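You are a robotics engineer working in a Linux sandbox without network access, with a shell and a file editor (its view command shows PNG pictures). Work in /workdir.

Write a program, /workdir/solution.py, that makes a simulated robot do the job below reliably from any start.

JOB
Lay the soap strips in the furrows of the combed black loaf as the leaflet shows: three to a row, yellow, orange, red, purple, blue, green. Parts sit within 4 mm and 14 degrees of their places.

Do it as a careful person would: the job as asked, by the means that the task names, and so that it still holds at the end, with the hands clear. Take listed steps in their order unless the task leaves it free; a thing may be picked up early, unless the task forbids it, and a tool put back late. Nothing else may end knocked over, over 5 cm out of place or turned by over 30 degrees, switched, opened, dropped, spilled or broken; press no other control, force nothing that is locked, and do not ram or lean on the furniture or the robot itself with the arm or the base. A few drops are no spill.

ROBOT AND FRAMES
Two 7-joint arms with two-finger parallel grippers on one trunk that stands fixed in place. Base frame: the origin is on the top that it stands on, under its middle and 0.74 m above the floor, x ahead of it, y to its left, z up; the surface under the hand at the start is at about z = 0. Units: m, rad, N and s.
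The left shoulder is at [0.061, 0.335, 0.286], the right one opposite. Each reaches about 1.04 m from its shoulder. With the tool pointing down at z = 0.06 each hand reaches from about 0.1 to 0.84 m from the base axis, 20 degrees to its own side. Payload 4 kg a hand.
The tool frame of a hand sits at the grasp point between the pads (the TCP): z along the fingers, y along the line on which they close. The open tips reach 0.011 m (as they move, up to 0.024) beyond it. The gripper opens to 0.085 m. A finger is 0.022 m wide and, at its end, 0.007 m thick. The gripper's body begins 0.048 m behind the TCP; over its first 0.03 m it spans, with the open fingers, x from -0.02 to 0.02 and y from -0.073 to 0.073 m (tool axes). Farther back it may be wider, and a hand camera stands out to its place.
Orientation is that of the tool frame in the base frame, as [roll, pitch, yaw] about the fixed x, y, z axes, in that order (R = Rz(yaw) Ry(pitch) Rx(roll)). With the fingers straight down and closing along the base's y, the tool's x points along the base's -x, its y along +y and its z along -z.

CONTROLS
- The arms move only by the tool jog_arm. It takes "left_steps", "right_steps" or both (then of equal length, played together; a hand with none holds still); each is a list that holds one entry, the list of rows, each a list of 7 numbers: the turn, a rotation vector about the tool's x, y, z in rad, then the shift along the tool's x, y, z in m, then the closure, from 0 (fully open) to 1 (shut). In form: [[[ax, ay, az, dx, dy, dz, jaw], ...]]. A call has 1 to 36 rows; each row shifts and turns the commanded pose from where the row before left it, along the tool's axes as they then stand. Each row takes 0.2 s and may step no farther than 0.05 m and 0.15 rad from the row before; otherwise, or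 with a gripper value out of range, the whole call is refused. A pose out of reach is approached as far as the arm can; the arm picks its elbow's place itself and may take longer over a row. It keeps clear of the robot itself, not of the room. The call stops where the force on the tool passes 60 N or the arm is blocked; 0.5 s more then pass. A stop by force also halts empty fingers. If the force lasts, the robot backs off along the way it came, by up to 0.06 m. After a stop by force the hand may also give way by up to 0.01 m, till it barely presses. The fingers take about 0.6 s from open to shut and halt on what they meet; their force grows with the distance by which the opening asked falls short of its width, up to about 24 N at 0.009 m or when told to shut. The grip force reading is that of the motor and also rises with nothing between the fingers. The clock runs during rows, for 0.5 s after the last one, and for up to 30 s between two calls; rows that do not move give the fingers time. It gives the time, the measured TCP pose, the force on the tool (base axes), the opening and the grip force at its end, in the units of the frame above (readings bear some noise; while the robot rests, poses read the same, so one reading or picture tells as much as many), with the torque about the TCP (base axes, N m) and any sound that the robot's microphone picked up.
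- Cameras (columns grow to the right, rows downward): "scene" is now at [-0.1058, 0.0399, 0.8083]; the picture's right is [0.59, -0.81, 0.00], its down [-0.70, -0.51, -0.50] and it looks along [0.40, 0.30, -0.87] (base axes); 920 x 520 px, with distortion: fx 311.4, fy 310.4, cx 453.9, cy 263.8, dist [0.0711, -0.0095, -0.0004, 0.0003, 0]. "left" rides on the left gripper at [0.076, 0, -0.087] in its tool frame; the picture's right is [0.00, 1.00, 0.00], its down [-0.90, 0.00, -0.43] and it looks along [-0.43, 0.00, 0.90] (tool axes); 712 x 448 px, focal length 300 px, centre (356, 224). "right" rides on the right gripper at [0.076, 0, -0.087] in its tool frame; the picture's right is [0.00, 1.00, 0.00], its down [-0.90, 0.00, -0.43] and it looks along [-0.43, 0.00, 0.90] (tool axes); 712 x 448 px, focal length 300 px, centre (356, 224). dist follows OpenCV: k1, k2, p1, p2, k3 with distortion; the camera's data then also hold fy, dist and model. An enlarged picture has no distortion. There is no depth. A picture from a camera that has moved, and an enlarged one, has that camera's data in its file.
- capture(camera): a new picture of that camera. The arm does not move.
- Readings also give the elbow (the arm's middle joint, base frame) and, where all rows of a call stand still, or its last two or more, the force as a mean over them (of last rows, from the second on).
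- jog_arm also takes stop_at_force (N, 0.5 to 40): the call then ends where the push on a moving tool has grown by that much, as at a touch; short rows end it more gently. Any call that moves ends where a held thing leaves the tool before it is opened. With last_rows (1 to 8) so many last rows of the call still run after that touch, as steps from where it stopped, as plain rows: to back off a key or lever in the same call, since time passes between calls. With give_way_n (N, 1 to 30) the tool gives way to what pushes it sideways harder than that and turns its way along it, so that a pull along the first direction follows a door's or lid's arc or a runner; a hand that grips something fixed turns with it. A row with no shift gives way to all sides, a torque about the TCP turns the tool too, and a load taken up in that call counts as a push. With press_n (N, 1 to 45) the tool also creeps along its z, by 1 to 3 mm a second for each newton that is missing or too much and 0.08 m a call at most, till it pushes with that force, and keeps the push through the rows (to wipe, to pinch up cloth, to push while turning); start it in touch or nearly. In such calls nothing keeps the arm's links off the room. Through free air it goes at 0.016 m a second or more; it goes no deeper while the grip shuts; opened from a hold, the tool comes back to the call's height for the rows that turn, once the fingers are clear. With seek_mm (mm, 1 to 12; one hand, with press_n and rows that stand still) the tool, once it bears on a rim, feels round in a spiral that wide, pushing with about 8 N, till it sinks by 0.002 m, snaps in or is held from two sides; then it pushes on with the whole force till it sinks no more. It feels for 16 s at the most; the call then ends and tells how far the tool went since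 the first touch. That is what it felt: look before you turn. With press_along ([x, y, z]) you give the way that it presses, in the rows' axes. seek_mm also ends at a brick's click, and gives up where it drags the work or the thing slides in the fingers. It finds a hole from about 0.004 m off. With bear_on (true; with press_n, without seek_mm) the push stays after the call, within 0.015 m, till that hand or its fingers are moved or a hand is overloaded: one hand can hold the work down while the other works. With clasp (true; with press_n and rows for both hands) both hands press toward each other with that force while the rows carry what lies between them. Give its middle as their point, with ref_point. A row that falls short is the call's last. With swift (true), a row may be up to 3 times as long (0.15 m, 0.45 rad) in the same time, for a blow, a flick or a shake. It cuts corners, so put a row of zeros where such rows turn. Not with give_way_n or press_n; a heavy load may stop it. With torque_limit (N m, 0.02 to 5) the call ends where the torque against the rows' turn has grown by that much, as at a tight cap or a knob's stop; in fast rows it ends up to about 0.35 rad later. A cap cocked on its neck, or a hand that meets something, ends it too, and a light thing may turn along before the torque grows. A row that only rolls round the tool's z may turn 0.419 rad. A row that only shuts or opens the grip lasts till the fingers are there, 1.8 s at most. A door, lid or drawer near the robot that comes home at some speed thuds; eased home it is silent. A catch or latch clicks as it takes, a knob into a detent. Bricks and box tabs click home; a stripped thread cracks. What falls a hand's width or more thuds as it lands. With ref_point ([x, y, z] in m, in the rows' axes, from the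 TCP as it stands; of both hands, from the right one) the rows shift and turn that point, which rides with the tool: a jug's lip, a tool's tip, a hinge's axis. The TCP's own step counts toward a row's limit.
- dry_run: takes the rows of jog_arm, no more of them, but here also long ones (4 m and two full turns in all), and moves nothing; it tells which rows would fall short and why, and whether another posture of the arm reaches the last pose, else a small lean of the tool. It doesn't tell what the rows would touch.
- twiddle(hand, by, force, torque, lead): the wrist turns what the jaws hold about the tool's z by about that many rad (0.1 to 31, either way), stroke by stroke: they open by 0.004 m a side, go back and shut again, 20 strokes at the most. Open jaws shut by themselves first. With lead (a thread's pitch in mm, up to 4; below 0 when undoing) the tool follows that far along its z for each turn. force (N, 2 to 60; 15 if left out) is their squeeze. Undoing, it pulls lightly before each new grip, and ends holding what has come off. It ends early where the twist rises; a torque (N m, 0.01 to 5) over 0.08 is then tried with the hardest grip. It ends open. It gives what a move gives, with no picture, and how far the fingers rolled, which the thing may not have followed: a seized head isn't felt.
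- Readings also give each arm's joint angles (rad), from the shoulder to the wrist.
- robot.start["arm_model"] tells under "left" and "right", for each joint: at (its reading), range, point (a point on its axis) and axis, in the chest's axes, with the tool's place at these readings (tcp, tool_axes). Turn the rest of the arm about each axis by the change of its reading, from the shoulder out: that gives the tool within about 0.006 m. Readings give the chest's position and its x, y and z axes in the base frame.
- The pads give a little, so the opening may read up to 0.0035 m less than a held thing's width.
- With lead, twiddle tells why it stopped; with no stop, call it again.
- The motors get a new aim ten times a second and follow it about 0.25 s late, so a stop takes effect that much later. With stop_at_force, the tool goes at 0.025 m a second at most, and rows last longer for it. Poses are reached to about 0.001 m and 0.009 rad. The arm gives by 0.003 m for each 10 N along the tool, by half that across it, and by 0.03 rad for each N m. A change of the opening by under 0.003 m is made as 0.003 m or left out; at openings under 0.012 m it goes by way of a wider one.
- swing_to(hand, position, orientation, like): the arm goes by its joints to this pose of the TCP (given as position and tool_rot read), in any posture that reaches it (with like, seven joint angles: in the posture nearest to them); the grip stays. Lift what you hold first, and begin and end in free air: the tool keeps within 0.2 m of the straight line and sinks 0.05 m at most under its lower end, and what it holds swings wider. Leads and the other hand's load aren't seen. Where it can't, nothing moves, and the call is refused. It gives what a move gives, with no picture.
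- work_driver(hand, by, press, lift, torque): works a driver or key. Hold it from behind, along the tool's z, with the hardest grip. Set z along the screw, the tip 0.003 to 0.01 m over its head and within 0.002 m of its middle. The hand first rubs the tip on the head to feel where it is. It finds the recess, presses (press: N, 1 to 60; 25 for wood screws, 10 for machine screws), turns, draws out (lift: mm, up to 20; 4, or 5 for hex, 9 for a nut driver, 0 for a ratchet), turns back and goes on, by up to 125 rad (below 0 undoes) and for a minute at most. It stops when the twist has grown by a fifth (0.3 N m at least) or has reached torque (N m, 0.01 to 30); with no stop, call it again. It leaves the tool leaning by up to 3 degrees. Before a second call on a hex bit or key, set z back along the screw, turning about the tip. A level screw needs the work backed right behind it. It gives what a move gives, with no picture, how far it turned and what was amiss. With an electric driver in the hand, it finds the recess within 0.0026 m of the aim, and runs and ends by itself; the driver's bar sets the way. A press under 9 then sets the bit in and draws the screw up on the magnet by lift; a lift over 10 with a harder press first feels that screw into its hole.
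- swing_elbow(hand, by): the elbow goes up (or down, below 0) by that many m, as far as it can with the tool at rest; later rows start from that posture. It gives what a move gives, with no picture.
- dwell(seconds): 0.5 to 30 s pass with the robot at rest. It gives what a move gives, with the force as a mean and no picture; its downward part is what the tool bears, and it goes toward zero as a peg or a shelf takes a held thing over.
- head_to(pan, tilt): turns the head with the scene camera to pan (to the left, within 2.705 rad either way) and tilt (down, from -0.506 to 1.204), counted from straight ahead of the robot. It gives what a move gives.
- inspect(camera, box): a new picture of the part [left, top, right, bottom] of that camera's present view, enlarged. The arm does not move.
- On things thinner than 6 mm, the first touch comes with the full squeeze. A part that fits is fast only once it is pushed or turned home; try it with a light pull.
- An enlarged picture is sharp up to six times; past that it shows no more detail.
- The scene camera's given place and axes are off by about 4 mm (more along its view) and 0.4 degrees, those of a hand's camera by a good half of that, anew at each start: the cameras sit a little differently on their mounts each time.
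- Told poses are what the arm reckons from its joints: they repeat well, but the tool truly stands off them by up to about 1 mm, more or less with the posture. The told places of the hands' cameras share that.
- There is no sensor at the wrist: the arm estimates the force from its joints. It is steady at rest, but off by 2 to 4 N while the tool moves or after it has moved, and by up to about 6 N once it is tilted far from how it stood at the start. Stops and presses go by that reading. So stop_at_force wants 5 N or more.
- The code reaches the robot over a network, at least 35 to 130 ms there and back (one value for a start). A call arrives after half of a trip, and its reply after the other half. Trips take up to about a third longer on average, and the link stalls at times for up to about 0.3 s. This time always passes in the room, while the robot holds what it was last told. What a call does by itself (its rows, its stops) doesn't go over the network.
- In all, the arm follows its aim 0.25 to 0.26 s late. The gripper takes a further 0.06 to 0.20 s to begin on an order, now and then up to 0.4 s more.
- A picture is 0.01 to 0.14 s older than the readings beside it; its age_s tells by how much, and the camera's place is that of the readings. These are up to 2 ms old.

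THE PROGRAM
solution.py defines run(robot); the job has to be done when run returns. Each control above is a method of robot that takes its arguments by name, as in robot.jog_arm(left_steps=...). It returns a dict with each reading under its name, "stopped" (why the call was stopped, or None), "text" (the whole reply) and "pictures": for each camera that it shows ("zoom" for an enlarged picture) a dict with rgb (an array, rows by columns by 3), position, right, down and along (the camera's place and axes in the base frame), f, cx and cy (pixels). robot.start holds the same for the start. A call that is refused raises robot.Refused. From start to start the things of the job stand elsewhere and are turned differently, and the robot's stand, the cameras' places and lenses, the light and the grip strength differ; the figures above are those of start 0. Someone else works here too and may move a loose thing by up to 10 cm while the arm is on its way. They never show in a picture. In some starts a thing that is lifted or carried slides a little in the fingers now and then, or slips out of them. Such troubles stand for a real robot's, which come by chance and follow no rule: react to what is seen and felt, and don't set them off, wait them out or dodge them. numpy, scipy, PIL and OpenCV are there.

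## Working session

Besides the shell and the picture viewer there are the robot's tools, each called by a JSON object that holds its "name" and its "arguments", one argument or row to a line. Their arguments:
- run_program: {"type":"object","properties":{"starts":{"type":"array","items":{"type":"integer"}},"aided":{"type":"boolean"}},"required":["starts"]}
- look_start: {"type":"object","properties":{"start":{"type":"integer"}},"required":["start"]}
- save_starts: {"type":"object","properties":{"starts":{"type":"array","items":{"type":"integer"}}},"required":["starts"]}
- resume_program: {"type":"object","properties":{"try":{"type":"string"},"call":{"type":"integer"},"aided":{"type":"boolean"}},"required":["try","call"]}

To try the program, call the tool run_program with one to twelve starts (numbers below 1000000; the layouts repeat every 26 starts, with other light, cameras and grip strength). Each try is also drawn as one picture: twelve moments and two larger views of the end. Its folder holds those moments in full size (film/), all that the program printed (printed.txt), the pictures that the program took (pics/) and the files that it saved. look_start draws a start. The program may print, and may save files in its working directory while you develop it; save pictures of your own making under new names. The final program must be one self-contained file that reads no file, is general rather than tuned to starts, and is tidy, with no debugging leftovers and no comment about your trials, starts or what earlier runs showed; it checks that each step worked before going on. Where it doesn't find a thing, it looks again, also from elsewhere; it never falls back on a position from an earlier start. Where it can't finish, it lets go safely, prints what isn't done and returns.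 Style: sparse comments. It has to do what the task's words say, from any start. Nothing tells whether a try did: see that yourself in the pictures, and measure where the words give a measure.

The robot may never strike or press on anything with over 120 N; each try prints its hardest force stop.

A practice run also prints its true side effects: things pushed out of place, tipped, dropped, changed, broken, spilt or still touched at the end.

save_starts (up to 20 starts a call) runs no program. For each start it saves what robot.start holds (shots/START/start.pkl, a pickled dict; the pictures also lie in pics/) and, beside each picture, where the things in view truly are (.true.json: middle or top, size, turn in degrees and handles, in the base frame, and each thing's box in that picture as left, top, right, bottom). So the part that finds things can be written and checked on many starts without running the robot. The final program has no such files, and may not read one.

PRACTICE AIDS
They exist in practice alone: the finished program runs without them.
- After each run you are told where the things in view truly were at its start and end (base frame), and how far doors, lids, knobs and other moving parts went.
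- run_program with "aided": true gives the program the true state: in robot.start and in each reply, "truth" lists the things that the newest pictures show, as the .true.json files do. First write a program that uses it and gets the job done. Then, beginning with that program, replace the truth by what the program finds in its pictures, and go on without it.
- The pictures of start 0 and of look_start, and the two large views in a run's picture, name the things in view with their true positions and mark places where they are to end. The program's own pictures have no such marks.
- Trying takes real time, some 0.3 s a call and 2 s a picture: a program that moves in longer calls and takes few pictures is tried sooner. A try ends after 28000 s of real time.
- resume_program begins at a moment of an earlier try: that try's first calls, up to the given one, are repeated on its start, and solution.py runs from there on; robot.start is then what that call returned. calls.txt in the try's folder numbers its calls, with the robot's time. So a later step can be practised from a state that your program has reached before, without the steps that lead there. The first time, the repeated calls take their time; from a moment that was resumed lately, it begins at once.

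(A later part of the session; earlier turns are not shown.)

```bash
cd /workdir && sed -n 1,480p src/d_job.py
```

```text
# ---------------------------------------------------------------- the job

def tool_at(tips):
    """Tool poses, fingers down, from frames at the fingertips."""
    return tips @ DOWN @ frame(z=-TIP)


def grip_table(offsets, pitches, rolls):
    """Grips in a strip's frame, the strip as it then sits in the tool, and what each costs."""
    offset, pitch, roll, flip = grid(offsets, deg(pitches), deg(rolls), (0, np.pi))
    z = np.maximum(GRIP_Z, 0.003 + 0.009 * np.sin(abs(pitch)) + (OPEN / 2 + 0.0076) * np.sin(abs(roll)))
    grips, level = (tool_at(frame(offset, 0, z, pitch=pitch, roll=r) @ frame(yaw=flip)) for r in (roll, 0))
    return grips, inv(level), 40 * abs(offset) + 3 * abs(pitch) + 6 * abs(roll)


UPRIGHT_GRIPS = grip_table((0, -0.012, 0.012, -0.023, 0.023), (0,), (0, -5, 5, -10, 10))
LEANING_GRIPS = grip_table((0, -0.016, 0.016, -0.032, 0.032), (-12, 12, -24, 24, -36, 36, -48, 48), (0, -8, 8))
PLAIN_GRIPS = grip_table((0,), (0,), (0,))
END_GRIPS = grip_table((0, -0.03, 0.03), (0, -24, 24, -42, 42), (0,))
RAKE_GRIPS = [np.concatenate(pair) for pair in zip(*(grip_table((-0.033 * s,), (-51 * s,), (0,)) for s in (1, -1)))]

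SLOTS = list(itertools.product(range(6), range(3)))


def colour_of(slot):
    return list(COLOURS)[slot[0]]


class Strip:
    def __init__(self, colour, tumbled):
        self.colour, self.tumbled = colour, tumbled
        self.pose, self.scale, self.whole = None, np.inf, False
        self.stamp, self.checked, self.failures = -1, False, 0


class Job:
    def __init__(self, robot):
        self.robot = robot
        self.arms = [Arm(robot, 'left'), Arm(robot, 'right')]
        self.mould = self.bench = None
        self.strips, self.placers = [], []
        self.laid, self.askew = set(), set()   # seats that hold a strip; those of them where it could not be set right
        self.unsure = False    # whether something may lie astray on the loaf
        self.tumbled = set()   # colours whose latest strip to leave a hand may lie the wrong way up
        self.cells = self.seen = self.weights = None
        self.outlooks, self.pictures = {}, 0
        self.falls, self.steps, self.setbacks, self.regrips, self.mends = [], 0, 0, 0, 0

    @property
    def wary(self):
        """Whether a hold that cannot be measured well is still worth a new grip."""
        return self.regrips < 3

    # -- the room

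    def fixtures(self):
        solids = MAST + [arm.column for arm in self.arms]
        if self.mould is None:
            return solids + [Solid(frame(), 0.1, 1, -1.2, 1.2, 0, 0.12), Solid(frame(), -1, 1, -0.68, -2, 0, 2)]
        solids += mould_solids(self.mould) + bench_solids(self.bench)
        if self.laid:
            solids.append(Solid(self.mould, -0.043, 0.043, -0.146, 0.146, 0, FLOOR_Z + HEIGHT))
        return solids

    def solids(self, without=None):
        return self.fixtures() + [strip_solid(s.pose) for s in self.strips if s is not without]

    def seat(self, slot, mould=None):
        return (self.mould if mould is None else mould) @ frame(FURROWS[slot[0]], SEATS[slot[1]], FLOOR_Z, np.pi / 2)

    # -- getting about

    def other(self, arm):
        return self.arms[arm is self.arms[0]]

    def travel(self, arm, goal, q, then=()):
        """Take a hand to the goal, if it can get there and on through the legs in then."""
        if not self.other(arm).parked:
            self.park(self.other(arm))
        return self.go(arm, goal, q, then)

    def go(self, arm, goal, q, then=()):
        for legs in itertools.islice(arm.route(goal, q, self.solids() + self.other(arm).body(0.03)), 5):
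            if arm.can(legs + list(then)):
                arm.follow(legs)
                return True
        return False

    def park(self, arm):
        x, out, z, yaw = grid((0.16, 0.26), (0.46, 0.34, 0.22), (0.33, 0.4), deg(np.arange(0, 360, 30)))
        poses = frame(x, arm.base[1] + out * np.sign(arm.base[1]), z, yaw) @ DOWN
        q, ok = arm.solve(poses)
        ok &= arm.room(poses, self.fixtures(), SPAN, q=q) > 0.025
        order = np.argsort(arm.effort(q) + 0.3 * abs(q[:, 6]) - 8 * out + 99 * ~ok)
        if not any(self.go(arm, poses[i], q[i]) for i in order[:4]):
            with suppress(Trouble):
                arm.move(raised(arm.pose, max(0, 0.26 - arm.pose[2, 3])))
            self.swing(arm, poses[order[0]], q[order[0]])
        arm.parked = True

    def swing(self, arm, pose, q):
        try:
            arm.read(self.robot.swing_to(
                hand=arm.side, position=pose[:3, 3].tolist(), like=q.tolist(),
                orientation=Rotation.from_matrix(pose[:3, :3]).as_euler('xyz').tolist()))
        except self.robot.Refused as refusal:
            raise Trouble(f'{arm.side} arm cannot swing: {refusal}')

    def switch_cost(self, arm):
        return 0.0 if self.other(arm).parked else 2.0

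    # -- the mould

    def find_mould(self):
        picture = self.robot.start['pictures']['scene']
        for pan in (0.0, 0.6, -0.6, 0.3, None):
            score, pose = spot_mould(View(picture), (0.42, 0.0), (0.22, 0.75), deg(np.arange(-30, 31, 2)))
            if score > 1.3:
                self.mould = self.bench = pose
                break
            if pan is None:
                raise Trouble('the loaf was not found')
            for arm in self.arms:
                if not arm.parked:
                    self.park(arm)
            self.robot.head_to(pan=pan, tilt=1.05)
            picture = self.robot.capture(camera='scene')['pictures']['scene']
        corners, self.placers = np.stack([self.seat(slot) for slot in itertools.product((0, 5), (0, 2))]), []
        for arm in sorted(self.arms, key=lambda arm: np.linalg.norm(arm.base - pose[:2, 3])):
            ok = [arm.solve(tool_at(raised(corners @ turn, z)))[1] for turn in (np.eye(4), FLIP) for z in (0.01, 0.1)]
            if np.all(np.reshape(ok, (2, 2, 4)).all(1).any(0)):
                self.placers.append(arm)
        if not self.placers:
            raise Trouble('the loaf is out of reach')
        views = self.calibrate(self.placers[0])
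        self.bench = self.mould
        x, y = grid(np.arange(-0.45, 0.31, 0.03), np.arange(-0.57, 0.58, 0.03))
        cells = apply(self.bench, np.c_[x, y, np.full(len(x), 0.012)])
        free = clearance(cells[:, None], 0, self.fixtures()) > 0.008
        self.cells, self.seen = cells[free], np.zeros(free.sum(), bool)
        self.weights = np.where((np.hypot(x, y) < 0.42) & (x < 0.17) & (abs(y) < 0.37), 1, 0.1)[free]
        for view in views:
            self.take_stock(self.placers[0], view)

    def calibrate(self, arm):
        """Measure the mould and this hand's camera against each other, from several sides."""
        x, y, z, yaw = np.array([(0.0, 0.05, 0.26, -90), (-0.02, -0.08, 0.18, 90), (0.0, -0.05, 0.26, 90),
                                 (0.02, 0.08, 0.18, -90), (-0.04, 0.0, 0.24, 180), (0.04, 0.0, 0.3, 20)]).T
        poses = self.mould @ frame(x, y, z, deg(yaw)) @ DOWN
        q, ok = arm.solve(poses)
        order = [i for i in np.argsort(q[:, 6] * -np.sign(arm.q[6] or 1)) if ok[i]]
        views = [arm.view() for i in order if self.travel(arm, poses[i], q[i])]
        if len(views) < 3:
            raise Trouble(f'the {arm.side} hand cannot look round the loaf')
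        arm.cast = np.median([view.cast() for view in views], 0)
        widest = max(views, key=lambda view: view.shows(apply(self.mould, RIM_POINTS)).sum())
        _, rough = spot_mould(widest, self.mould[:2, 3], (0.025, 0.025), heading(self.mould) + deg(np.arange(-3, 4)))
        mould, mount, _, agree = fit_rim(views, rough, np.zeros(6), (0.007, 0.004, 0.002))
        if agree.min() < 0.4:
            raise Trouble('the rim of the mould could not be measured')
        self.mould, arm.mount, arm.calibrated, arm.asides = mould, mount, True, []
        for view in views:
            view.balance(arm.cast)
        return views

    def check_mould(self, arm, view):
        """The mould's pose as this picture has it; it is looked for anew if it has gone."""
        mould, _, expected, agree = fit_rim([view], self.mould, windows=(0.004 if arm.calibrated else 0.007, 0.002))
        if ((expected >= 25) & (agree < 0.3)).any():
            self.refind_mould(arm)
            raise Trouble('the mould was not where it had been')
        return mould

    def refind_mould(self, arm):
        arm.move(raised(arm.pose, max(0, 0.24 - arm.pose[2, 3])))
        for arm in [arm] if arm.held is not None else self.placers:
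            for z, yaw in ((0.33, 180), (0.33, 90), (0.33, -90), (0.33, 20)):
                pose = self.mould @ frame(z=z, yaw=deg(yaw)) @ frame(0.04) @ DOWN
                (q,), (ok,) = arm.solve(pose[None])
                if not (ok and self.travel(arm, pose, q)):
                    continue
                view = arm.view()
                _, rough = spot_mould(view, self.mould[:2, 3], (0.12, 0.12), heading(self.mould) + deg(np.arange(-40, 41, 2)))
                mould, _, expected, agree = fit_rim([view], rough)
                if (expected > (50, 20)).all() and agree.min() > 0.45:
                    self.mould, self.outlooks = mould, {}
                    return

    # -- the strips on the bench

    def observe(self, arm):
        view = arm.view()
        self.check_mould(arm, view)
        self.take_stock(arm, view)
        return view

    def take_stock(self, arm, view):
        self.pictures += 1
        screens = self.fixtures() + self.other(arm).body()
        if arm.held is not None:
            screens.append(strip_solid(arm.pose @ arm.held))
        hidden = view.hidden(screens, HEIGHT / 2)
        self.seen |= view.shows(self.cells, screens, 20) & (np.linalg.norm(self.cells - view.eye, axis=1) < 0.55)
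        for fit in sorted(find_strips(view, hidden, self.tumbled), key=lambda fit: -fit.shown):
            known = [s for s in self.strips if s.colour == fit.colour and apart(s.pose, fit.pose)[0] < 0.025]
            strip = min(known, key=lambda s: apart(s.pose, fit.pose)[0], default=Strip(fit.colour, fit.colour in self.tumbled))
            if strip.stamp == self.pictures:
                continue
            if not known:
                self.strips.append(strip)
            strip.stamp = self.pictures
            changed = known and fit.whole and (np.array(apart(strip.pose, fit.pose)) > (0.008, 0.1)).any()
            close = fit.scale < 0.0011 and (fit.whole or strip.failures > 1 and fit.shown > 0.5)
            if changed or close or (fit.whole, -fit.scale) >= (strip.whole, -strip.scale):
                turned = known and np.cos(heading(strip.pose) - heading(fit.pose)) < 0
                strip.pose = fit.pose @ FLIP if turned else fit.pose
                strip.scale, strip.whole, strip.checked = fit.scale, fit.whole, close
        for strip in list(self.strips):
            spine = apply(strip.pose, SPINE)
            if strip.stamp != self.pictures and view.shows(spine).all() and np.linalg.norm(spine[5] - view.eye) < 0.5:
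                if not (view.silhouette(apply(strip.pose, SHAPE), 3) & hidden).any():
                    self.forget(strip)

    def forget(self, strip):
        self.strips.remove(strip)
        self.doubt(strip.pose, 0.16)

    def doubt(self, pose, radius):
        self.seen &= np.linalg.norm(self.cells[:, :2] - pose[:2, 3], axis=1) > radius
        self.outlooks = {}

    def outlook(self, arm, points, spacing, heights):
        """Tool poses round some points, and which of the points the camera would see from each."""
        low, high = points[:, :2].min(0) - 0.1, points[:, :2].max(0) + 0.1
        x, y, z, yaw, pitch = grid(np.arange(low[0], high[0], spacing), np.arange(low[1], high[1], spacing),
                                   heights, deg(np.arange(0, 360, 45)) + heading(self.bench), deg((0, 25, -20)))
        poses = frame(x, y, z, yaw, pitch) @ DOWN @ frame(*-CAMERA[:3, 3])
        local = apply(inv(poses @ CAMERA), points)
        a, b, c = local.transpose(2, 0, 1)
        span = np.linalg.norm(local, axis=-1)
        shown = (abs(a) < c) & (b > -0.64 * c) & (b < 0.06 * c) & (span < np.minimum(0.53, 1.6 * z[:, None]))
        keep = np.flatnonzero(shown.any(1) & (np.hypot(x - arm.base[0], y - arm.base[1]) < 0.85))
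        q, ok = arm.solve(poses[keep])
        keep, q = keep[ok], q[ok]
        i, j = np.nonzero(shown[keep])
        eyes = np.c_[x, y, z][keep][i]
        for s in self.fixtures():
            clear = ~s.blocks(eyes, points[j] - eyes, 0.006)
            i, j, eyes = i[clear], j[clear], eyes[clear]
        shown = np.zeros((len(keep), len(points)), bool)
        shown[i, j] = True
        return SimpleNamespace(arm=arm, poses=poses[keep], q=q, shown=shown, span=span[keep].mean(1))

    def look_from_best(self, outlooks, merits):
        """The picture from the best viewpoint that can be reached; those tried are struck off."""
        merit, which, index = (np.concatenate(part) for part in zip(
            *[(m, np.full(len(m), k), np.arange(len(m))) for k, m in enumerate(merits)]))
        refusals = 0
        for n in np.argsort(-merit)[:150]:
            o, i = outlooks[which[n]], index[n]
            if merit[n] <= 0 or refusals > 10:
                break
            o.shown[i] = False
            if o.arm.room(o.poses[i, None], self.solids(), OPEN, o.arm.held, o.q[i, None])[0] > 0.025:
                o.arm.opening = OPEN if o.arm.held is None else 0.0
                if self.travel(o.arm, o.poses[i], o.q[i]):
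                    return self.observe(o.arm)
                refusals += 1
        return None

    def look_at(self, strip, arm):
        points = apply(strip.pose, SHAPE[[0, 8, 16, 24, 4, 12, 20, 28]])
        outlooks = [self.outlook(a, points, 0.045, (0.2, 0.27)) for a in (arm, self.other(arm))]
        jitter = np.random.default_rng(self.pictures)
        self.look_from_best(outlooks, [
            o.shown.mean(1) ** 8 / (o.arm.effort(o.q) + 15 * o.span + self.switch_cost(o.arm) + 4 * (o.arm is not arm)
                                    + min(strip.failures, 3) * jitter.random(len(o.q))) for o in outlooks])
        strip.failures += not strip.checked

    def missing(self, colour):
        return 3 - sum(colour_of(slot) == colour for slot in self.laid) - sum(s.colour == colour for s in self.strips)

    def look_further(self):
        """Look at a part of the bench that has not been seen; whether there was one."""
        arms = [arm for arm in self.arms if arm.held is not None] or self.arms
        for arm in arms:
            if arm not in self.outlooks:
                self.outlooks[arm] = self.outlook(arm, self.cells, 0.1, (0.28, 0.38))
        outlooks = [self.outlooks[arm] for arm in arms]
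        gains = [o.shown @ (self.weights * ~self.seen) for o in outlooks]
        return self.look_from_best(outlooks, [(gain > 0.25) * gain / (2 + o.arm.effort(o.q) + self.switch_cost(o.arm))
                                              for o, gain in zip(outlooks, gains)]) is not None

    def survey(self, enough):
        for _ in range(16):
            if enough() or not self.look_further():
                break
        return enough()

    # -- choosing what to do

    def grips(self, pose, arms, table, solids, margin=MARGIN):
        """Grips of a table that fit a strip at this pose, cheapest first."""
        options = []
        for arm in arms:
            poses = pose @ table[0]
            q, ok = arm.solve(poses)
            which = np.flatnonzero(ok)
            room = arm.room(poses[which], solids, OPEN, q=q[which]) if len(which) else []
            for i, gap in zip(which, room):
                if gap >= margin:
                    cost = table[2][i] + 200 * max(0, 0.014 - gap) + 0.5 * arm.effort(q[i]) + self.switch_cost(arm)
                    options.append(SimpleNamespace(arm=arm, grip=table[0][i], held=table[1][i], q=q[i], gap=gap,
                                                   cost=cost + 3 * max(0, abs(q[i, 6]) - 2.5) + 3 * max(0, 0.4 - q[i, 5])))
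        return sorted(options, key=lambda option: option.cost)

    def way_out(self, option, pose, solids):
        """Find the straight way by which the hand comes to a grip and leaves with the strip."""
        arm, at = option.arm, pose @ option.grip
        lying = clearance(apply(pose, SPINE)[None], WIDTH / 2, solids)[0]
        back = -at[:3, 2]
        for away in (back, np.array([0, 0, 1.0]), (back + [0, 0, 1]) / 2):
            hover = shifted(at, 0.09 * away)
            (q,), (ok,) = arm.solve(hover[None])
            way = line(at, hover)[::3]
            if (ok and abs(q - option.q).max() < 1 and arm.room(way, solids, OPEN).min() >= MARGIN
                    and clearance(apply(way @ inv(option.grip), SPINE), WIDTH / 2, solids).min() >= min(0.003, lying - 0.0005)):
                option.away, option.hover, option.q_hover = 0.09 * away, hover, q
                return True
        return False

    def options(self, strip, lay=True, tables=(UPRIGHT_GRIPS, LEANING_GRIPS), arms=None):
        """Workable grips on a strip, cheapest first; those marked direct can lay it at once."""
        solids = self.solids(without=strip)
        for table in tables:
            options = self.grips(strip.pose, arms or self.arms, table, solids)
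            for option in options:
                option.level = lay and option.grip[2, 2] < -0.9999
                option.direct = option.level and option.arm in self.placers
                option.cost += 6 * (not option.direct) + 2 * strip.failures
            jitter = np.random.default_rng(strip.failures).random(len(options)) * 2 * min(strip.failures, 4)
            for i in np.argsort([option.cost for option in options] + jitter)[:60]:
                if self.way_out(options[i], strip.pose, solids):
                    yield options[i]

    def can_grip(self, pose, arms, table, solids, margin):
        return any(self.way_out(option, pose, solids) for option in self.grips(pose, arms, table, solids, margin)[:6])

    # -- handling a strip

    def screened(self, strip, tool):
        eye = (tool @ CAMERA)[:3, 3]
        return any(s.blocks(eye, apply(strip.pose, SHAPE) - eye, 0.005).any() for s in self.fixtures())

    def lower(self, arm, goal, away, guarded):
        """Go down a straight way, feeling for contact over the last part."""
        if guarded < away[2]:
            arm.move(shifted(goal, away * guarded / away[2]))
        arm.move(goal, 0.01, stop_at_force=10)

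    def close_on(self, arm, strip, held):
        arm.grip(0.0)
        if not 0.0105 < arm.width < 0.018:
            raise Trouble(f'the fingers found no {strip.colour} strip between them')
        arm.held, arm.load = held if held[0, 0] > 0 else held @ FLIP, strip

    def release(self, arm, opening, away):
        arm.held = None
        self.tumbled = self.tumbled - {arm.load.colour} | ({arm.load.colour} if arm.load.tumbled else set())
        arm.grip(opening)
        arm.move(shifted(arm.pose, away))

    def pick(self, strip, lay=True, **which):
        """Take up a strip. Returns the grip used, or None if things have to be planned anew."""
        for option in itertools.islice(self.options(strip, lay, **which), 14):
            arm, screened = option.arm, self.screened(strip, option.hover)
            if screened and not strip.checked:
                return self.look_at(strip, arm)
            arm.opening = OPEN
            if self.travel(arm, option.hover, option.q_hover, [line(option.hover, strip.pose @ option.grip)]):
                break
        else:
            strip.failures += not lay
            return self.drag(strip) if lay else None
        planned, view = strip.pose, self.observe(arm)
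        if strip not in self.strips or (np.array(apart(planned, strip.pose)) > (0.006, 0.09)).any():
            return None
        if not strip.checked:
            return self.look_at(strip, arm)
        option.posture = None
        if strip.tumbled and option.level and not screened:
            option.posture = posture(arm.close_up(view, apply(strip.pose, SHAPE)), strip.colour, strip.pose)
        goal, solids = strip.pose @ option.grip, self.solids(without=strip)
        gap = arm.room(line(goal, shifted(goal, option.away))[::3], solids, OPEN).min()
        strip.failures += 1
        if gap < MARGIN - 0.001:
            return None
        for other in self.strips:
            other.checked = False
        if gap < 0.012:
            arm.move(shifted(goal, option.away))
        self.lower(arm, goal, option.away, 0.02 if gap > 0.012 else 0.07)
        arm.settle(goal, 0.0008)
        self.close_on(arm, strip, option.held)
        self.strips.remove(strip)
        option.width = arm.width
        if arm.width > 0.0138:
            strip.tumbled = True
        elif option.posture and option.posture.upright:
            strip.tumbled = False
        option.direct = option.direct and not strip.tumbled and self.measure_hold(arm)
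        arm.move(shifted(arm.pose, option.away))
        return option

    def measure_hold(self, arm):
        """Measure how the strip sits in the fingers, still on the bench; whether it can be laid so."""
        view, lying = arm.view(), arm.pose @ arm.held
        lying[2, 3] = 0
        mask = view.mask(arm.load.colour) & view.silhouette(apply(lying, SHAPE * (1.2, 1.4, 1)))
        front, rear = strip_ends(view, arm.load.colour, lying)
        if mask.sum() < 300 or not abs(front - rear) < 0.003:
            return not self.wary
        fit = fit_strip([Outline(view, mask, np.zeros_like(mask), lying)], lying)
        arm.asides.append((inv(lying) @ fit.pose)[1, 3])
        arm.held = inv(arm.pose) @ lying @ frame((front + rear) / 2, np.median(arm.asides))
        return True

    def check_hold(self, arm, view, width):
        """Follow a slide of the strip along the fingers; whether it is still held well enough to lay."""
        along = slide(view, arm.load.colour, arm.pose @ arm.held)
        if abs(along) > 0.0012:
            arm.held = arm.held @ frame(along)
        return abs(arm.width - width) < 0.0006 and not (self.wary and np.isnan(along))

    def turn_over(self, option):
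        """Give the held strip a quarter turn toward upright, and put it down."""
        arm = option.arm
        taker = self.hand_over(arm, np.sign(option.posture.top @ (arm.pose @ arm.held)[:3, 1]))
        taker.load.tumbled = not (option.posture.on_side and 0.014 < option.width < 0.0151)
        self.set_down(taker)

    def hand_over(self, arm, side):
        """Pass the held strip to the other hand, which comes at it from this side (+1 or -1 along its y)."""
        taker, solids = self.other(arm), self.solids()
        turned = arm.held @ frame(z=WIDTH / 2, roll=-side * np.pi / 2) @ frame(z=-HEIGHT / 2)
        spots = self.cells[self.weights == 1][::3]
        spots = spots[clearance(spots[:, None], 0, mould_solids(self.mould), 0.1) > 0.08]
        spot, z, yaw, lean = grid(np.arange(len(spots)), (0.1, 0.17, 0.24), deg(np.arange(0, 360, 30)), deg((30, 45, 60)))
        gives = frame(*spots[spot, :2].T, z, yaw, roll=side * lean) @ inv(arm.held)
        q, ok = arm.solve(gives)
        gives, q, z = gives[ok], q[ok], z[ok]
        gripped = inv(arm.held)[0, 3]
        grip = tool_at(frame(gripped - np.copysign(0.03, gripped), 0, 0.005, np.array([0, np.pi])))
        takes = ((gives @ turned)[:, None] @ grip).reshape(-1, 4, 4)
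        back = frame(z=-0.09)
        q_take, ok = taker.solve(takes @ back)
        q, z = np.repeat(q, 2, 0), np.repeat(z, 2)
        strain = sum(np.maximum(0, np.abs(a[:, 3:] - (1.4, 0, 1.1, 0)) - (0.8, 1.5, 0.6, 2.4)).sum(1) for a in (q, q_take))
        between = np.linalg.norm(arm.links(q)[:, None] - taker.links(q_take)[:, :, None], axis=-1).min((1, 2))
        ok &= between > 0.22
        order = np.flatnonzero(ok)[np.argsort((8 * strain + 8 * z - 10 * between + 0.3 * arm.effort(q))[ok])]
        tries = 0
        for i in order[:300]:
            give, take = gives[i // 2], takes[i]
            ways = [(a, np.stack([T, T @ back]), *a.solve(np.stack([T, T @ back]), seed))
                    for a, T, seed in ((arm, give, q[i]), (taker, take, q_take[i]))]
            if not all(ok.all() and a.room(poses, solids, OPEN, q=joints).min() > 0.025 for a, poses, joints, ok in ways):
                continue
            tries += 1
            taker.opening = OPEN
            if tries > 6:
                break
            if (self.travel(arm, give, q[i], [line(give, give @ back)])
                    and self.go(taker, take @ back, q_take[i], [line(take @ back, take)])):
                take = arm.pose @ turned @ grip[i % 2]
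                taker.move(take, 0.015)
                taker.settle(take)
                self.close_on(taker, arm.load, inv(taker.pose) @ arm.pose @ turned)
                self.release(arm, OPEN, -0.09 * arm.pose[:3, 2])
```

```bash
cd /workdir && sed -n 480,930p src/d_job.py
```

```text
                self.release(arm, OPEN, -0.09 * arm.pose[:3, 2])
                return taker
        raise Trouble('the hands cannot meet')

    def lay(self, option, slot):
        """Carry the held strip in from the bare side to its seat. Returns False if it has to be gripped anew."""
        arm = option.arm
        tips = FLOOR_Z + HEIGHT + 0.0011 if slot[0] else RIM_Z + 0.0025

        def way_in(mould, turn, out):
            aim = self.seat(slot, mould) @ turn @ inv(arm.held)
            goal = tool_at(frame(*aim[:2, 3], tips, heading(aim @ DOWN)))
            above = raised(goal, FLOOR_Z + 0.02 - tips)
            return shifted(above, -(FURROWS[slot[0]] + out) * mould[:3, 0] + (0, 0, 0.004)), above, goal

        ways, outs = (np.eye(4), FLIP) * 3, np.repeat((0.08, 0.06, 0.04), 2)
        gates = np.stack([way_in(self.mould, turn, out)[0] for turn, out in zip(ways, outs)])
        q, ok = arm.solve(gates)
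        for i in np.argsort(arm.effort(q) + 2 * (abs(q[:, 6]) > 2.6) - 40 * outs):
            gate, above, goal = way_in(self.mould, ways[i], outs[i])
            if ok[i] and self.travel(arm, gate, q[i], [line(gate, above), line(above, goal)]):
                break
        else:
            return False
        view = arm.view()
        mould = self.check_mould(arm, view)
        if self.wary and apart(self.seat(slot, mould), self.seat(slot))[0] > 0.0025:
            arm.calibrated = False
        if not (arm.calibrated and self.check_hold(arm, view, option.width)):
            return False
        _, above, goal = way_in(mould, ways[i], outs[i])
        self.unsure = True
        arm.follow([line(arm.pose, above), line(above, goal)], 0.025)
        blocked = arm.pose[2, 3] > goal[2, 3] + 0.0025
        if blocked or not self.check_hold(arm, arm.view(), option.width):
            arm.follow([line(arm.pose, above), line(above, gate)], 0.02)
            self.unsure, self.setbacks = blocked, self.setbacks + blocked
            return False
        arm.settle(way_in(mould, ways[i], outs[i])[2], 0.0005)
        self.release(arm, LOOSE, [0, 0, 0.085] + (arm.pose @ arm.held - arm.pose)[:3, 3] * (1, 1, 0) - 0.028 * arm.pose[:3, 0])
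        self.unsure = not self.seat_well(arm, slot, self.seat(slot, mould))
        if self.unsure:
            self.tumbled.add(colour_of(slot))
        return True

    def spots(self, arm, solids, fussy):
        """Free places for the held strip, with the way down to them; if fussy, only those good to lay it from."""
        cell, yaw = grid(np.flatnonzero(self.seen), deg(np.arange(0, 360, 30)))
        spots = frame(*self.cells[cell, :2].T, 0, yaw)
        free = clearance(apply(spots, SPINE), 0, solids, 0.04)
        unknown = np.linalg.norm(self.cells[:, None] - self.cells[~self.seen], axis=-1).min(1, initial=1)
        keep = (free > 0.022) & (unknown[cell] > 0.05) & ((self.weights[cell] > 0.5) | (not fussy))
        spots, free, grip = spots[keep], free[keep], inv(arm.held)
        q, ok = arm.solve(spots @ grip)
        cost = 0.5 * arm.effort(q) + 3 * np.linalg.norm(spots[:, :2, 3] - self.mould[:2, 3], axis=1) - 60 * free
        for i in np.flatnonzero(ok)[np.argsort(cost[ok])][:250]:
            way = SimpleNamespace(arm=arm, grip=grip, q=q[i], goal=raised(spots[i] @ grip, 0.001))
            if arm.room(spots[i, None] @ grip, solids, OPEN, q=q[i, None])[0] < 0.008:
                continue
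            grips = self.grips(spots[i], self.placers, PLAIN_GRIPS, solids, 0.012) if fussy else ()
            if (not fussy or any(abs(o.q[6]) < 2.7 and o.q[5] > 0.35 for o in grips)) and self.way_out(way, spots[i], solids):
                yield way

    def set_down(self, arm, keep_clear=()):
        """Put the held strip on a free spot of the bench."""
        for fussy in (True, True, True, False, False):
            for way in itertools.islice(self.spots(arm, self.solids() + list(keep_clear), fussy), 6):
                if self.travel(arm, way.hover, way.q_hover, [line(way.hover, way.goal)]):
                    self.lower(arm, way.goal, way.away, 0.02)
                    self.release(arm, OPEN, way.away)
                    self.observe(arm)
                    return
            if not self.look_further() and not fussy:
                self.park(arm)
        raise Trouble('there is no free spot to put a strip down')

    def drags(self, strip):
        """Straight drags, fingertips on the strip, to where it can be gripped; the best first."""
        fixtures, others = self.fixtures(), [s for s in self.strips if s is not strip]
        along = np.add.outer((90, -90), (0, -2, 2, -4.5, 4.5, -8, 8)).ravel()
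        angles = np.r_[heading(self.bench) + deg(np.r_[along, np.arange(0, 360, 30)]), heading(strip.pose) + np.array([0, np.pi])]
        steps = np.arange(0, 0.3, 0.02)
        yaw, lean, at, aside = grid(deg(np.arange(0, 360, 30)) + heading(self.bench), deg((0, -2.5, 4, 7, 15, 25, -15)),
                                    (0, -0.022, 0.022), (0, -0.004, 0.004))
        touch = apply(strip.pose, np.c_[at, aside, np.full(len(at), HEIGHT - 0.003)])
        hands = tool_at(frame(*touch.T, yaw, lean))
        room = self.arms[0].room(hands, fixtures, 0.0)
        elbowing = np.maximum(0, 0.004 - self.arms[0].room(hands, [strip_solid(s.pose) for s in others], 0.0))
        bother = 3 * abs(lean) + 15 * abs(at) + 100 * abs(aside) + 600 * elbowing
        margin = np.clip(room.max() - 0.001, 0.0015, MARGIN)
        plans = []
        for angle in angles:
            moves = steps[:, None] * [np.cos(angle), np.sin(angle), 0]
            poses = shifted(np.tile(strip.pose, (len(steps), 1, 1)), moves)
            spines = apply(poses, SPINE)
            free = clearance(spines, WIDTH / 2, fixtures)
            gaps = {s: clearance(spines, 0, [strip_solid(s.pose)]) - WIDTH / 2 for s in others}
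            alive, least = np.flatnonzero(room > margin), room.copy()
            for k, move in list(enumerate(moves))[1:]:
                if free[k] < min(0.004, free[0] - 0.0005) or not len(alive):
                    break
                least[alive] = np.minimum(least[alive], self.arms[0].room(shifted(hands[alive], move), fixtures, 0.0))
                alive = alive[least[alive] > margin]
                if not len(alive):
                    break
                blockers = [s for s in others if gaps[s][:k + 1].min() < min(0.012, gaps[s][0] - 0.001)]
                costs = bother[alive] + 400 * np.maximum(0, 0.012 - least[alive])
                plan = dict(move=move, goal=poses[k], blockers=blockers, hands=hands[alive[np.argsort(costs)]],
                            lane=[strip_solid(T) for T in poses[:k + 1]])
                plans.append(SimpleNamespace(**plan, final=True, cost=8 * steps[k] + 4 * len(blockers) + costs.min()))
                if k == 1:
                    eased = self.arms[0].room(shifted(hands, move), fixtures, 0.0).max()
                    if eased > room.max() + 0.001:
                        plans.append(SimpleNamespace(**plan, final=False, cost=100 - 1000 * eased + 4 * len(blockers)))
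        for plan in sorted(plans, key=lambda plan: plan.cost):
            solids = fixtures + [strip_solid(s.pose) for s in others if s not in plan.blockers]
            if plan.final and not self.can_grip(plan.goal, self.arms, END_GRIPS, solids, 0.009):
                continue
            for arm in sorted(self.arms, key=lambda arm: (not arm.calibrated, self.switch_cost(arm))):
                stops = [raised(plan.hands, 0.13), plan.hands, shifted(plan.hands, plan.move), raised(shifted(plan.hands, plan.move), 0.13)]
                q, ok = arm.solve(stops[0])
                for stop in stops[1:]:
                    ok &= arm.solve(stop, q)[1]
                for i in np.flatnonzero(ok)[:2]:
                    legs = [line(a[i], b[i]) for a, b in zip(stops, stops[1:])]
                    if arm.room(np.concatenate(legs[::2])[::3], fixtures, 0.0).min() > margin:
                        yield SimpleNamespace(**vars(plan), arm=arm, q=q[i], legs=legs)

    def drag(self, strip):
        """Draw a strip out of a spot that is too tight for the fingers."""
        for plan in itertools.islice(self.drags(strip), 40):
            arm = plan.arm
            if plan.blockers:
                if not any(self.options(plan.blockers[0])):
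                    continue
                option = self.pick(plan.blockers[0], lay=False)
                return option and self.set_down(option.arm, plan.lane)
            if not strip.checked:
                return self.look_at(strip, arm)
            arm.opening = 0.0
            if self.travel(arm, plan.legs[0][0], plan.q, plan.legs):
                break
        else:
            return self.rake(strip)
        planned = strip.pose
        self.observe(arm)
        if strip in self.strips and apart(planned, strip.pose)[0] < 0.003:
            self.stroke(arm, plan.legs[0][-1], plan.move, 0.13)
            strip.pose, strip.checked, strip.whole = plan.goal, False, False
            self.observe(arm)

    def stroke(self, arm, touch, move, height):
        """Press the shut fingertips on a strip, draw it along slowly and go up again."""
        self.lower(arm, raised(touch, 0.007), np.array([0, 0, height - 0.007]), 0.7 * height)
        arm.follow([line(arm.pose, touch), line(touch, shifted(touch, move))], 0.003, stop_at_force=35)
        arm.move(raised(shifted(touch, move), height), 0.02)

    def rakes(self, strip, arm, held):
        """Ways to hook a strip from behind with a held one: in, back and out again."""
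        solids = self.solids(without=strip)
        reach, steep = grid(np.arange(0.017, -0.035, -0.003), deg((47, 51, 55, 59)))
        lying = strip.pose if strip.pose[:3, 1] @ self.bench[:3, 0] > 0 else strip.pose @ FLIP
        low = lying @ frame(0, reach, 0.003, np.pi / 2, steep) @ frame(-LENGTH / 2) @ inv(held)
        high = raised(low[steep == steep.max()], 0.047)
        room, gate = arm.room(low, solids, WIDTH, held), high[np.argmax(arm.room(high, solids, WIDTH, held))]
        first = np.argmax(room - (reach < reach[0]))
        for last in np.flatnonzero((room > 0.005) & (reach < 0) & ((inv(self.bench) @ lying)[0, 3] > 0.1))[::-1]:
            stops = np.stack([raised(gate, 0.07), gate, low[first], low[last], gate, raised(gate, 0.07)])
            legs = [line(a, b) for a, b in zip(stops, stops[1:])]
            q, ok = arm.solve(stops)
            if ok.all() and arm.room(np.concatenate(legs), solids, WIDTH, held).min() > 0.004:
                yield legs, q[0]

    def rake(self, strip):
        """Draw a strip out from under the leaflet's ledge, with another strip for a longer finger."""
        held = next(held for held in RAKE_GRIPS[1] if held[0, 0] > 0 and held[0, 3] > 0)
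        which = dict(tables=[RAKE_GRIPS], arms=[arm for arm in self.arms if any(self.rakes(strip, arm, held))])
        helpers = {s: next((o.cost for o in self.options(s, **which)), np.inf)
                   for s in self.strips if s is not strip and which['arms']}
        if min(helpers.values(), default=np.inf) == np.inf:
            strip.failures += 1
            self.look_at(strip, self.placers[0])
            raise Trouble(f'a {strip.colour} strip lies out of reach')
        if strip.scale > 0.0011 or not strip.whole and not strip.failures:
            return self.look_at(strip, which['arms'][0])
        option = self.pick(min(helpers, key=helpers.get), lay=False, **which)
        if not option:
            return
        arm = option.arm
        for legs, q in itertools.islice(self.rakes(strip, arm, arm.held), 4):
            if self.travel(arm, legs[0][0], q, legs):
                arm.follow(legs, 0.005, stop_at_force=10)
                strip.checked = strip.whole = False
                break
        strip.failures += 1
        self.set_down(arm)
        self.look_at(strip, arm)

    # -- the strips on the loaf

    def hover_over(self, pose):
        """Bring a hand over a strip on the loaf, ready to look at it, press on it or grip it."""
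        hovers = tool_at(frame(*pose[:2, 3], pose[2, 3] + 0.1, heading(pose) + np.array([0, np.pi]))) @ frame(-0.028)
        for arm in sorted(self.placers, key=lambda arm: (not arm.calibrated, self.switch_cost(arm))):
            q, ok = arm.solve(hovers)
            for i in np.argsort(arm.effort(q)):
                arm.opening = NARROW
                if ok[i] and self.travel(arm, hovers[i], q[i], [line(hovers[i], hovers[i] @ frame(0.028, 0, 0.09))]):
                    return arm
        raise Trouble('a strip on the loaf is out of reach')

    def shove(self, arm, pose, move):
        arm.grip(0.0)
        self.stroke(arm, tool_at(frame(*pose[:2, 3], pose[2, 3] + HEIGHT - 0.003, heading(arm.pose @ DOWN))), move, 0.085)
        arm.opening = NARROW
        arm.move(arm.pose @ frame(-0.028))

    def seat_well(self, arm, slot, seat, fallen=False):
        """With a hand over it: see that a strip lies upright in its seat, and draw it along the furrow if need be."""
        seat, colour = seat if seat[:3, 0] @ arm.pose[:3, 0] > 0 else seat @ FLIP, colour_of(slot)
        self.laid.discard(slot)
        for nudges in range(3):
            view = arm.view()
            self.check_mould(arm, view)
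            if not covers(view, colour, seat):
                return False
            ends = strip_ends(view, colour, seat)
            off = ends.mean() if abs(ends[0] - ends[1]) < 0.003 else min(ends[np.isfinite(ends)], key=abs, default=0)
            lying = seat @ frame(off)
            lies = posture(arm.close_up(view, apply(lying, SHAPE)), colour, lying)
            if lies.rolled or fallen and not lies.upright or abs(lies.aside) > 0.0028:
                return False
            if abs(off) < 0.0028 or nudges == 2:
                self.laid.add(slot)
                return True
            self.shove(arm, lying, -off * seat[:3, 0])

    def overlook(self):
        """Two pictures of the whole loaf, taken well apart."""
        points = apply(self.mould, rectangle((0.06, 0.15), 0.114))
        outlooks = [self.outlook(arm, points, 0.05, (0.32, 0.38)) for arm in self.placers if arm.calibrated] or \
                   [self.outlook(self.placers[0], points, 0.05, (0.32, 0.38))]
        views = []
        for _ in range(2):
            spread = [np.all([abs(((o.poses @ CAMERA)[:, :3, 3] - v.eye) @ self.mould[:3, 0]) > 0.09 for v in views], 0)
                      for o in outlooks]
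            views.append(self.look_from_best(outlooks, [
                o.shown.all(1) * far / (o.arm.effort(o.q) + 15 * o.span + 3 * self.switch_cost(o.arm))
                for o, far in zip(outlooks, spread)]))
            if views[-1] is None:
                raise Trouble('the loaf cannot be looked over')
        mould = fit_rim(views, self.mould)[0]
        if np.abs(rectangle(RIM_INNER, 0) - apply(inv(mould) @ self.mould, rectangle(RIM_INNER, 0))).max() > 0.002:
            self.mould = mould
        return views

    def astray(self, views, colour):
        own = [slot for slot in SLOTS if colour_of(slot) == colour]
        pose = find_astray(views, colour, self.mould, [self.seat(slot) for slot in own if slot in self.laid])
        free = [self.seat(slot) for slot in own if slot not in self.laid]
        return next((seat for seat in free if all(covers(v, colour, seat) for v in views)), None) if pose is None else pose

    def tidy_loaf(self):
        """Check the strips that were laid, and deal with any that lies astray on the loaf."""
        for attempt in itertools.count():
            views = self.overlook()
            self.laid = {slot for slot in self.laid if any(covers(v, colour_of(slot), self.seat(slot)) for v in views)}
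            self.askew &= self.laid
            strays = ((colour, self.astray(views, colour)) for colour in COLOURS if self.missing(colour) > 0)
            colour, pose = next((stray for stray in strays if stray[1] is not None), (None, None))
            if colour is None or attempt > 4 or self.mends > 24:
                break
            self.mends += 1
            self.attempt(self.mend, views, colour, pose, attempt)
        if colour and (slot := self.own_seat(colour, pose)):
            self.laid.add(slot)
            self.askew.add(slot)
        self.unsure = False

    def own_seat(self, colour, pose):
        """The nearest free seat of a strip that lies in the furrow of its colour."""
        row, (u, v, z) = list(COLOURS).index(colour), (inv(self.mould) @ pose)[:3, 3]
        if abs(u - FURROWS[row]) < 0.005 and z < FLOOR_Z + 0.006 and apart(pose, self.seat((row, 0)))[1] < 0.06:
            return min((s for s in SLOTS if s[0] == row and s not in self.laid), key=lambda s: abs(SEATS[s[1]] - v), default=None)

    def mend(self, views, colour, pose, attempt):
        """Seat a stray strip if it lies in its own furrow and can be made to lie well; else take it off."""
        arm = self.hover_over(pose)
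        closer = self.astray(views + [arm.view()], colour)
        pose = pose if closer is None else closer
        u, v, z = (inv(self.mould) @ pose)[:3, 3]
        if min(abs(u - f) for f in FURROWS) < 0.005 and z < FLOOR_Z + 0.003 and apart(pose, self.seat((0, 0)))[1] < 0.06:
            pose = self.mould @ frame(u, v, FLOOR_Z, np.pi / 2)
        slot = self.own_seat(colour, pose)
        if slot and abs(SEATS[slot[1]] - v) > 0.01 and attempt < 2:
            return self.shove(arm, pose, (SEATS[slot[1]] - v) * self.mould[:3, 1])
        if slot and self.seat_well(arm, slot, self.seat(slot), fallen=True):
            return
        if not self.retrieve(arm, colour, pose):
            across = self.mould[:3, 0] * (-1) ** attempt   # a stroke over its top rights a strip that only leans
            self.shove(arm, raised(shifted(pose, -0.007 * across), 0.0015), 0.009 * across)

    def retrieve(self, arm, colour, pose):
        """Take a strip off the loaf to the bench; whether the fingers had room for that."""
        pose = pose if pose[:3, 0] @ (arm.pose @ DOWN)[:3, 0] > 0 else pose @ FLIP
        offsets = np.array((0, -0.015, 0.015, -0.03, 0.03))
        fingers = [apply(pose, [[(x - 0.01, y, 0.009), (x + 0.01, y, 0.009)] for x in offsets]) for y in (0.013, -0.013)]
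        crowded = np.any([clearance(f, 0, [strip_solid(self.seat(slot)) for slot in self.laid]) < 0.003 for f in fingers], 0)
        left, right = (1 * (clearance(f, 0, rim_solids(self.mould)) < 0.003) for f in fingers)
        i = np.argmin(3 * crowded + left + right + abs(offsets))
        middle = frame(*apply(pose, [(offsets[i], 0, HEIGHT / 2)])[0], heading(pose), roll=deg(14) * (left[i] - right[i]))
        goal = tool_at(middle @ frame(z=GRIP_Z - HEIGHT / 2))
        hover, near = goal @ frame(z=-0.085), goal @ frame(z=-0.014)
        (q,), (ok,) = arm.solve(hover[None], arm.q)
        if crowded[i] or not (ok and self.travel(arm, hover, q, [line(hover, goal)])):
            return False
        arm.move(near, stop_at_force=10)
        arm.settle(near)
        with suppress(Trouble):
            arm.move(goal, 0.002, stop_at_force=7)
        try:
            self.close_on(arm, Strip(colour, True), inv(arm.pose) @ middle @ frame(-offsets[i], 0, -HEIGHT / 2))
        except Trouble:
            arm.grip(NARROW)
        arm.move(hover, 0.015)
        if arm.held is not None:
            self.set_down(arm)
        return True

    # -- the whole job

    def recover(self):
        """After trouble: draw the hands back, put down what they hold, and find what has fallen."""
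        reply = self.robot.dwell(seconds=0.5)
        busy = [arm for arm in self.arms if not arm.parked or arm.held is not None]
        for arm in busy:
            arm.read(reply)
            if arm.held is not None and (arm.width < 0.006 or arm.pose[2, 3] < 0.06):
                self.tumbled.add(arm.load.colour)
                self.falls.append((arm.load.colour, arm.pose))
                arm.held = None
        for arm in sorted(busy, key=lambda arm: arm.held is not None):
            if arm.held is None and 0.005 < arm.width < NARROW:
                arm.grip(NARROW + 0.003)
            if arm.pose[2, 3] < 0.17 or len(busy) > 1:
                arm.move(shifted(arm.pose, -0.08 * arm.pose[:3, 2]), 0.015)
        if self.cells is None:
            return
        for arm in busy:
            if arm.held is not None:
                self.set_down(arm)
        if busy and not busy[0].parked:
            self.observe(busy[0])

    def find_fallen(self):
        for colour, where in self.falls:
            if self.missing(colour) > 0:
                self.doubt(where, 0.25)
            self.unsure |= clearance(where[None, None, :3, 3] * (1, 1, 0), 0, mould_solids(self.mould), 0.1)[0] < 0.06
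        fallen, self.falls = [colour for colour, _ in self.falls], []
        for _ in range(3):
            if self.unsure:
                self.attempt(self.tidy_loaf)
        self.survey(lambda: all(self.missing(colour) <= 0 for colour in fallen))

    def attempt(self, step, *args):
        """Do a step; if it fails, get back to a safe state. Returns whether it ran through."""
        try:
            step(*args)
            return True
        except Exception as trouble:
            print(trouble)
        for _ in range(4):
            try:
                self.recover()
                break
            except Exception as trouble:
                print(trouble)
        return False

    def search(self, colour):
        def enough():
            return any(s.colour == colour for s in self.strips)
        if not self.survey(enough):
            self.tidy_loaf()
        if not enough() and self.missing(colour) > 0:
            self.seen[:], self.outlooks = False, {}
        return self.survey(enough) if self.missing(colour) > 0 else enough()

    def advance(self, slot):
        """One step toward filling a slot."""
        self.find_fallen()
        for strip in [s for s in self.strips if s.failures > 6]:
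            self.forget(strip)
        if slot in self.laid:
            return
        if not self.search(colour_of(slot)):
            self.setbacks += 1
            return
        strip = min((s for s in self.strips if s.colour == colour_of(slot)),
                    key=lambda s: next((o.cost for o in self.options(s)), 20 + 2 * s.failures))
        best = next(self.options(strip), None)
        if best and best.direct and not best.arm.calibrated:
            self.calibrate(best.arm)
        option = self.pick(strip)
        if option and strip.tumbled and option.posture:
            self.turn_over(option)
        elif option and not (option.direct and option.arm.calibrated and self.lay(option, slot)):
            self.regrips += option.level and not strip.tumbled
            self.set_down(option.arm)

    def fill(self, slot):
        self.setbacks = self.regrips = 0
        for _ in range(30):
            if slot in self.laid or self.setbacks > 1 or self.steps > 250:
                break
            self.steps += 1
            self.attempt(self.advance, slot)

    def free_stuck(self):
        for _ in range(12):
            stuck = [s for s in self.strips if s.failures < 4 and not any(self.options(s))]
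            if not stuck:
                break
            self.attempt(self.drag, min(stuck, key=lambda s: s.failures))

    def work(self):
        if not any(self.attempt(self.find_mould) for _ in range(3)):
            return
        self.attempt(self.survey, lambda: all(self.missing(colour) <= 0 for colour in COLOURS))
        for _ in range(2):
            self.free_stuck()
            for slot in SLOTS:
                self.fill(slot)
            self.attempt(self.tidy_loaf)
            if len(self.laid) == len(SLOTS):
                break


def run(robot):
    job = Job(robot)
    job.work()
    for arm in job.arms:
        if arm.held is not None:
            job.attempt(job.set_down, arm)
        if not arm.parked:
            job.attempt(job.park, arm)
    for slot in sorted(set(SLOTS) - job.laid | job.askew):
        fault = 'lies askew in' if slot in job.askew else 'is not in'
        print(f'not done: {colour_of(slot)} strip {slot[1] + 1} {fault} its furrow')
```

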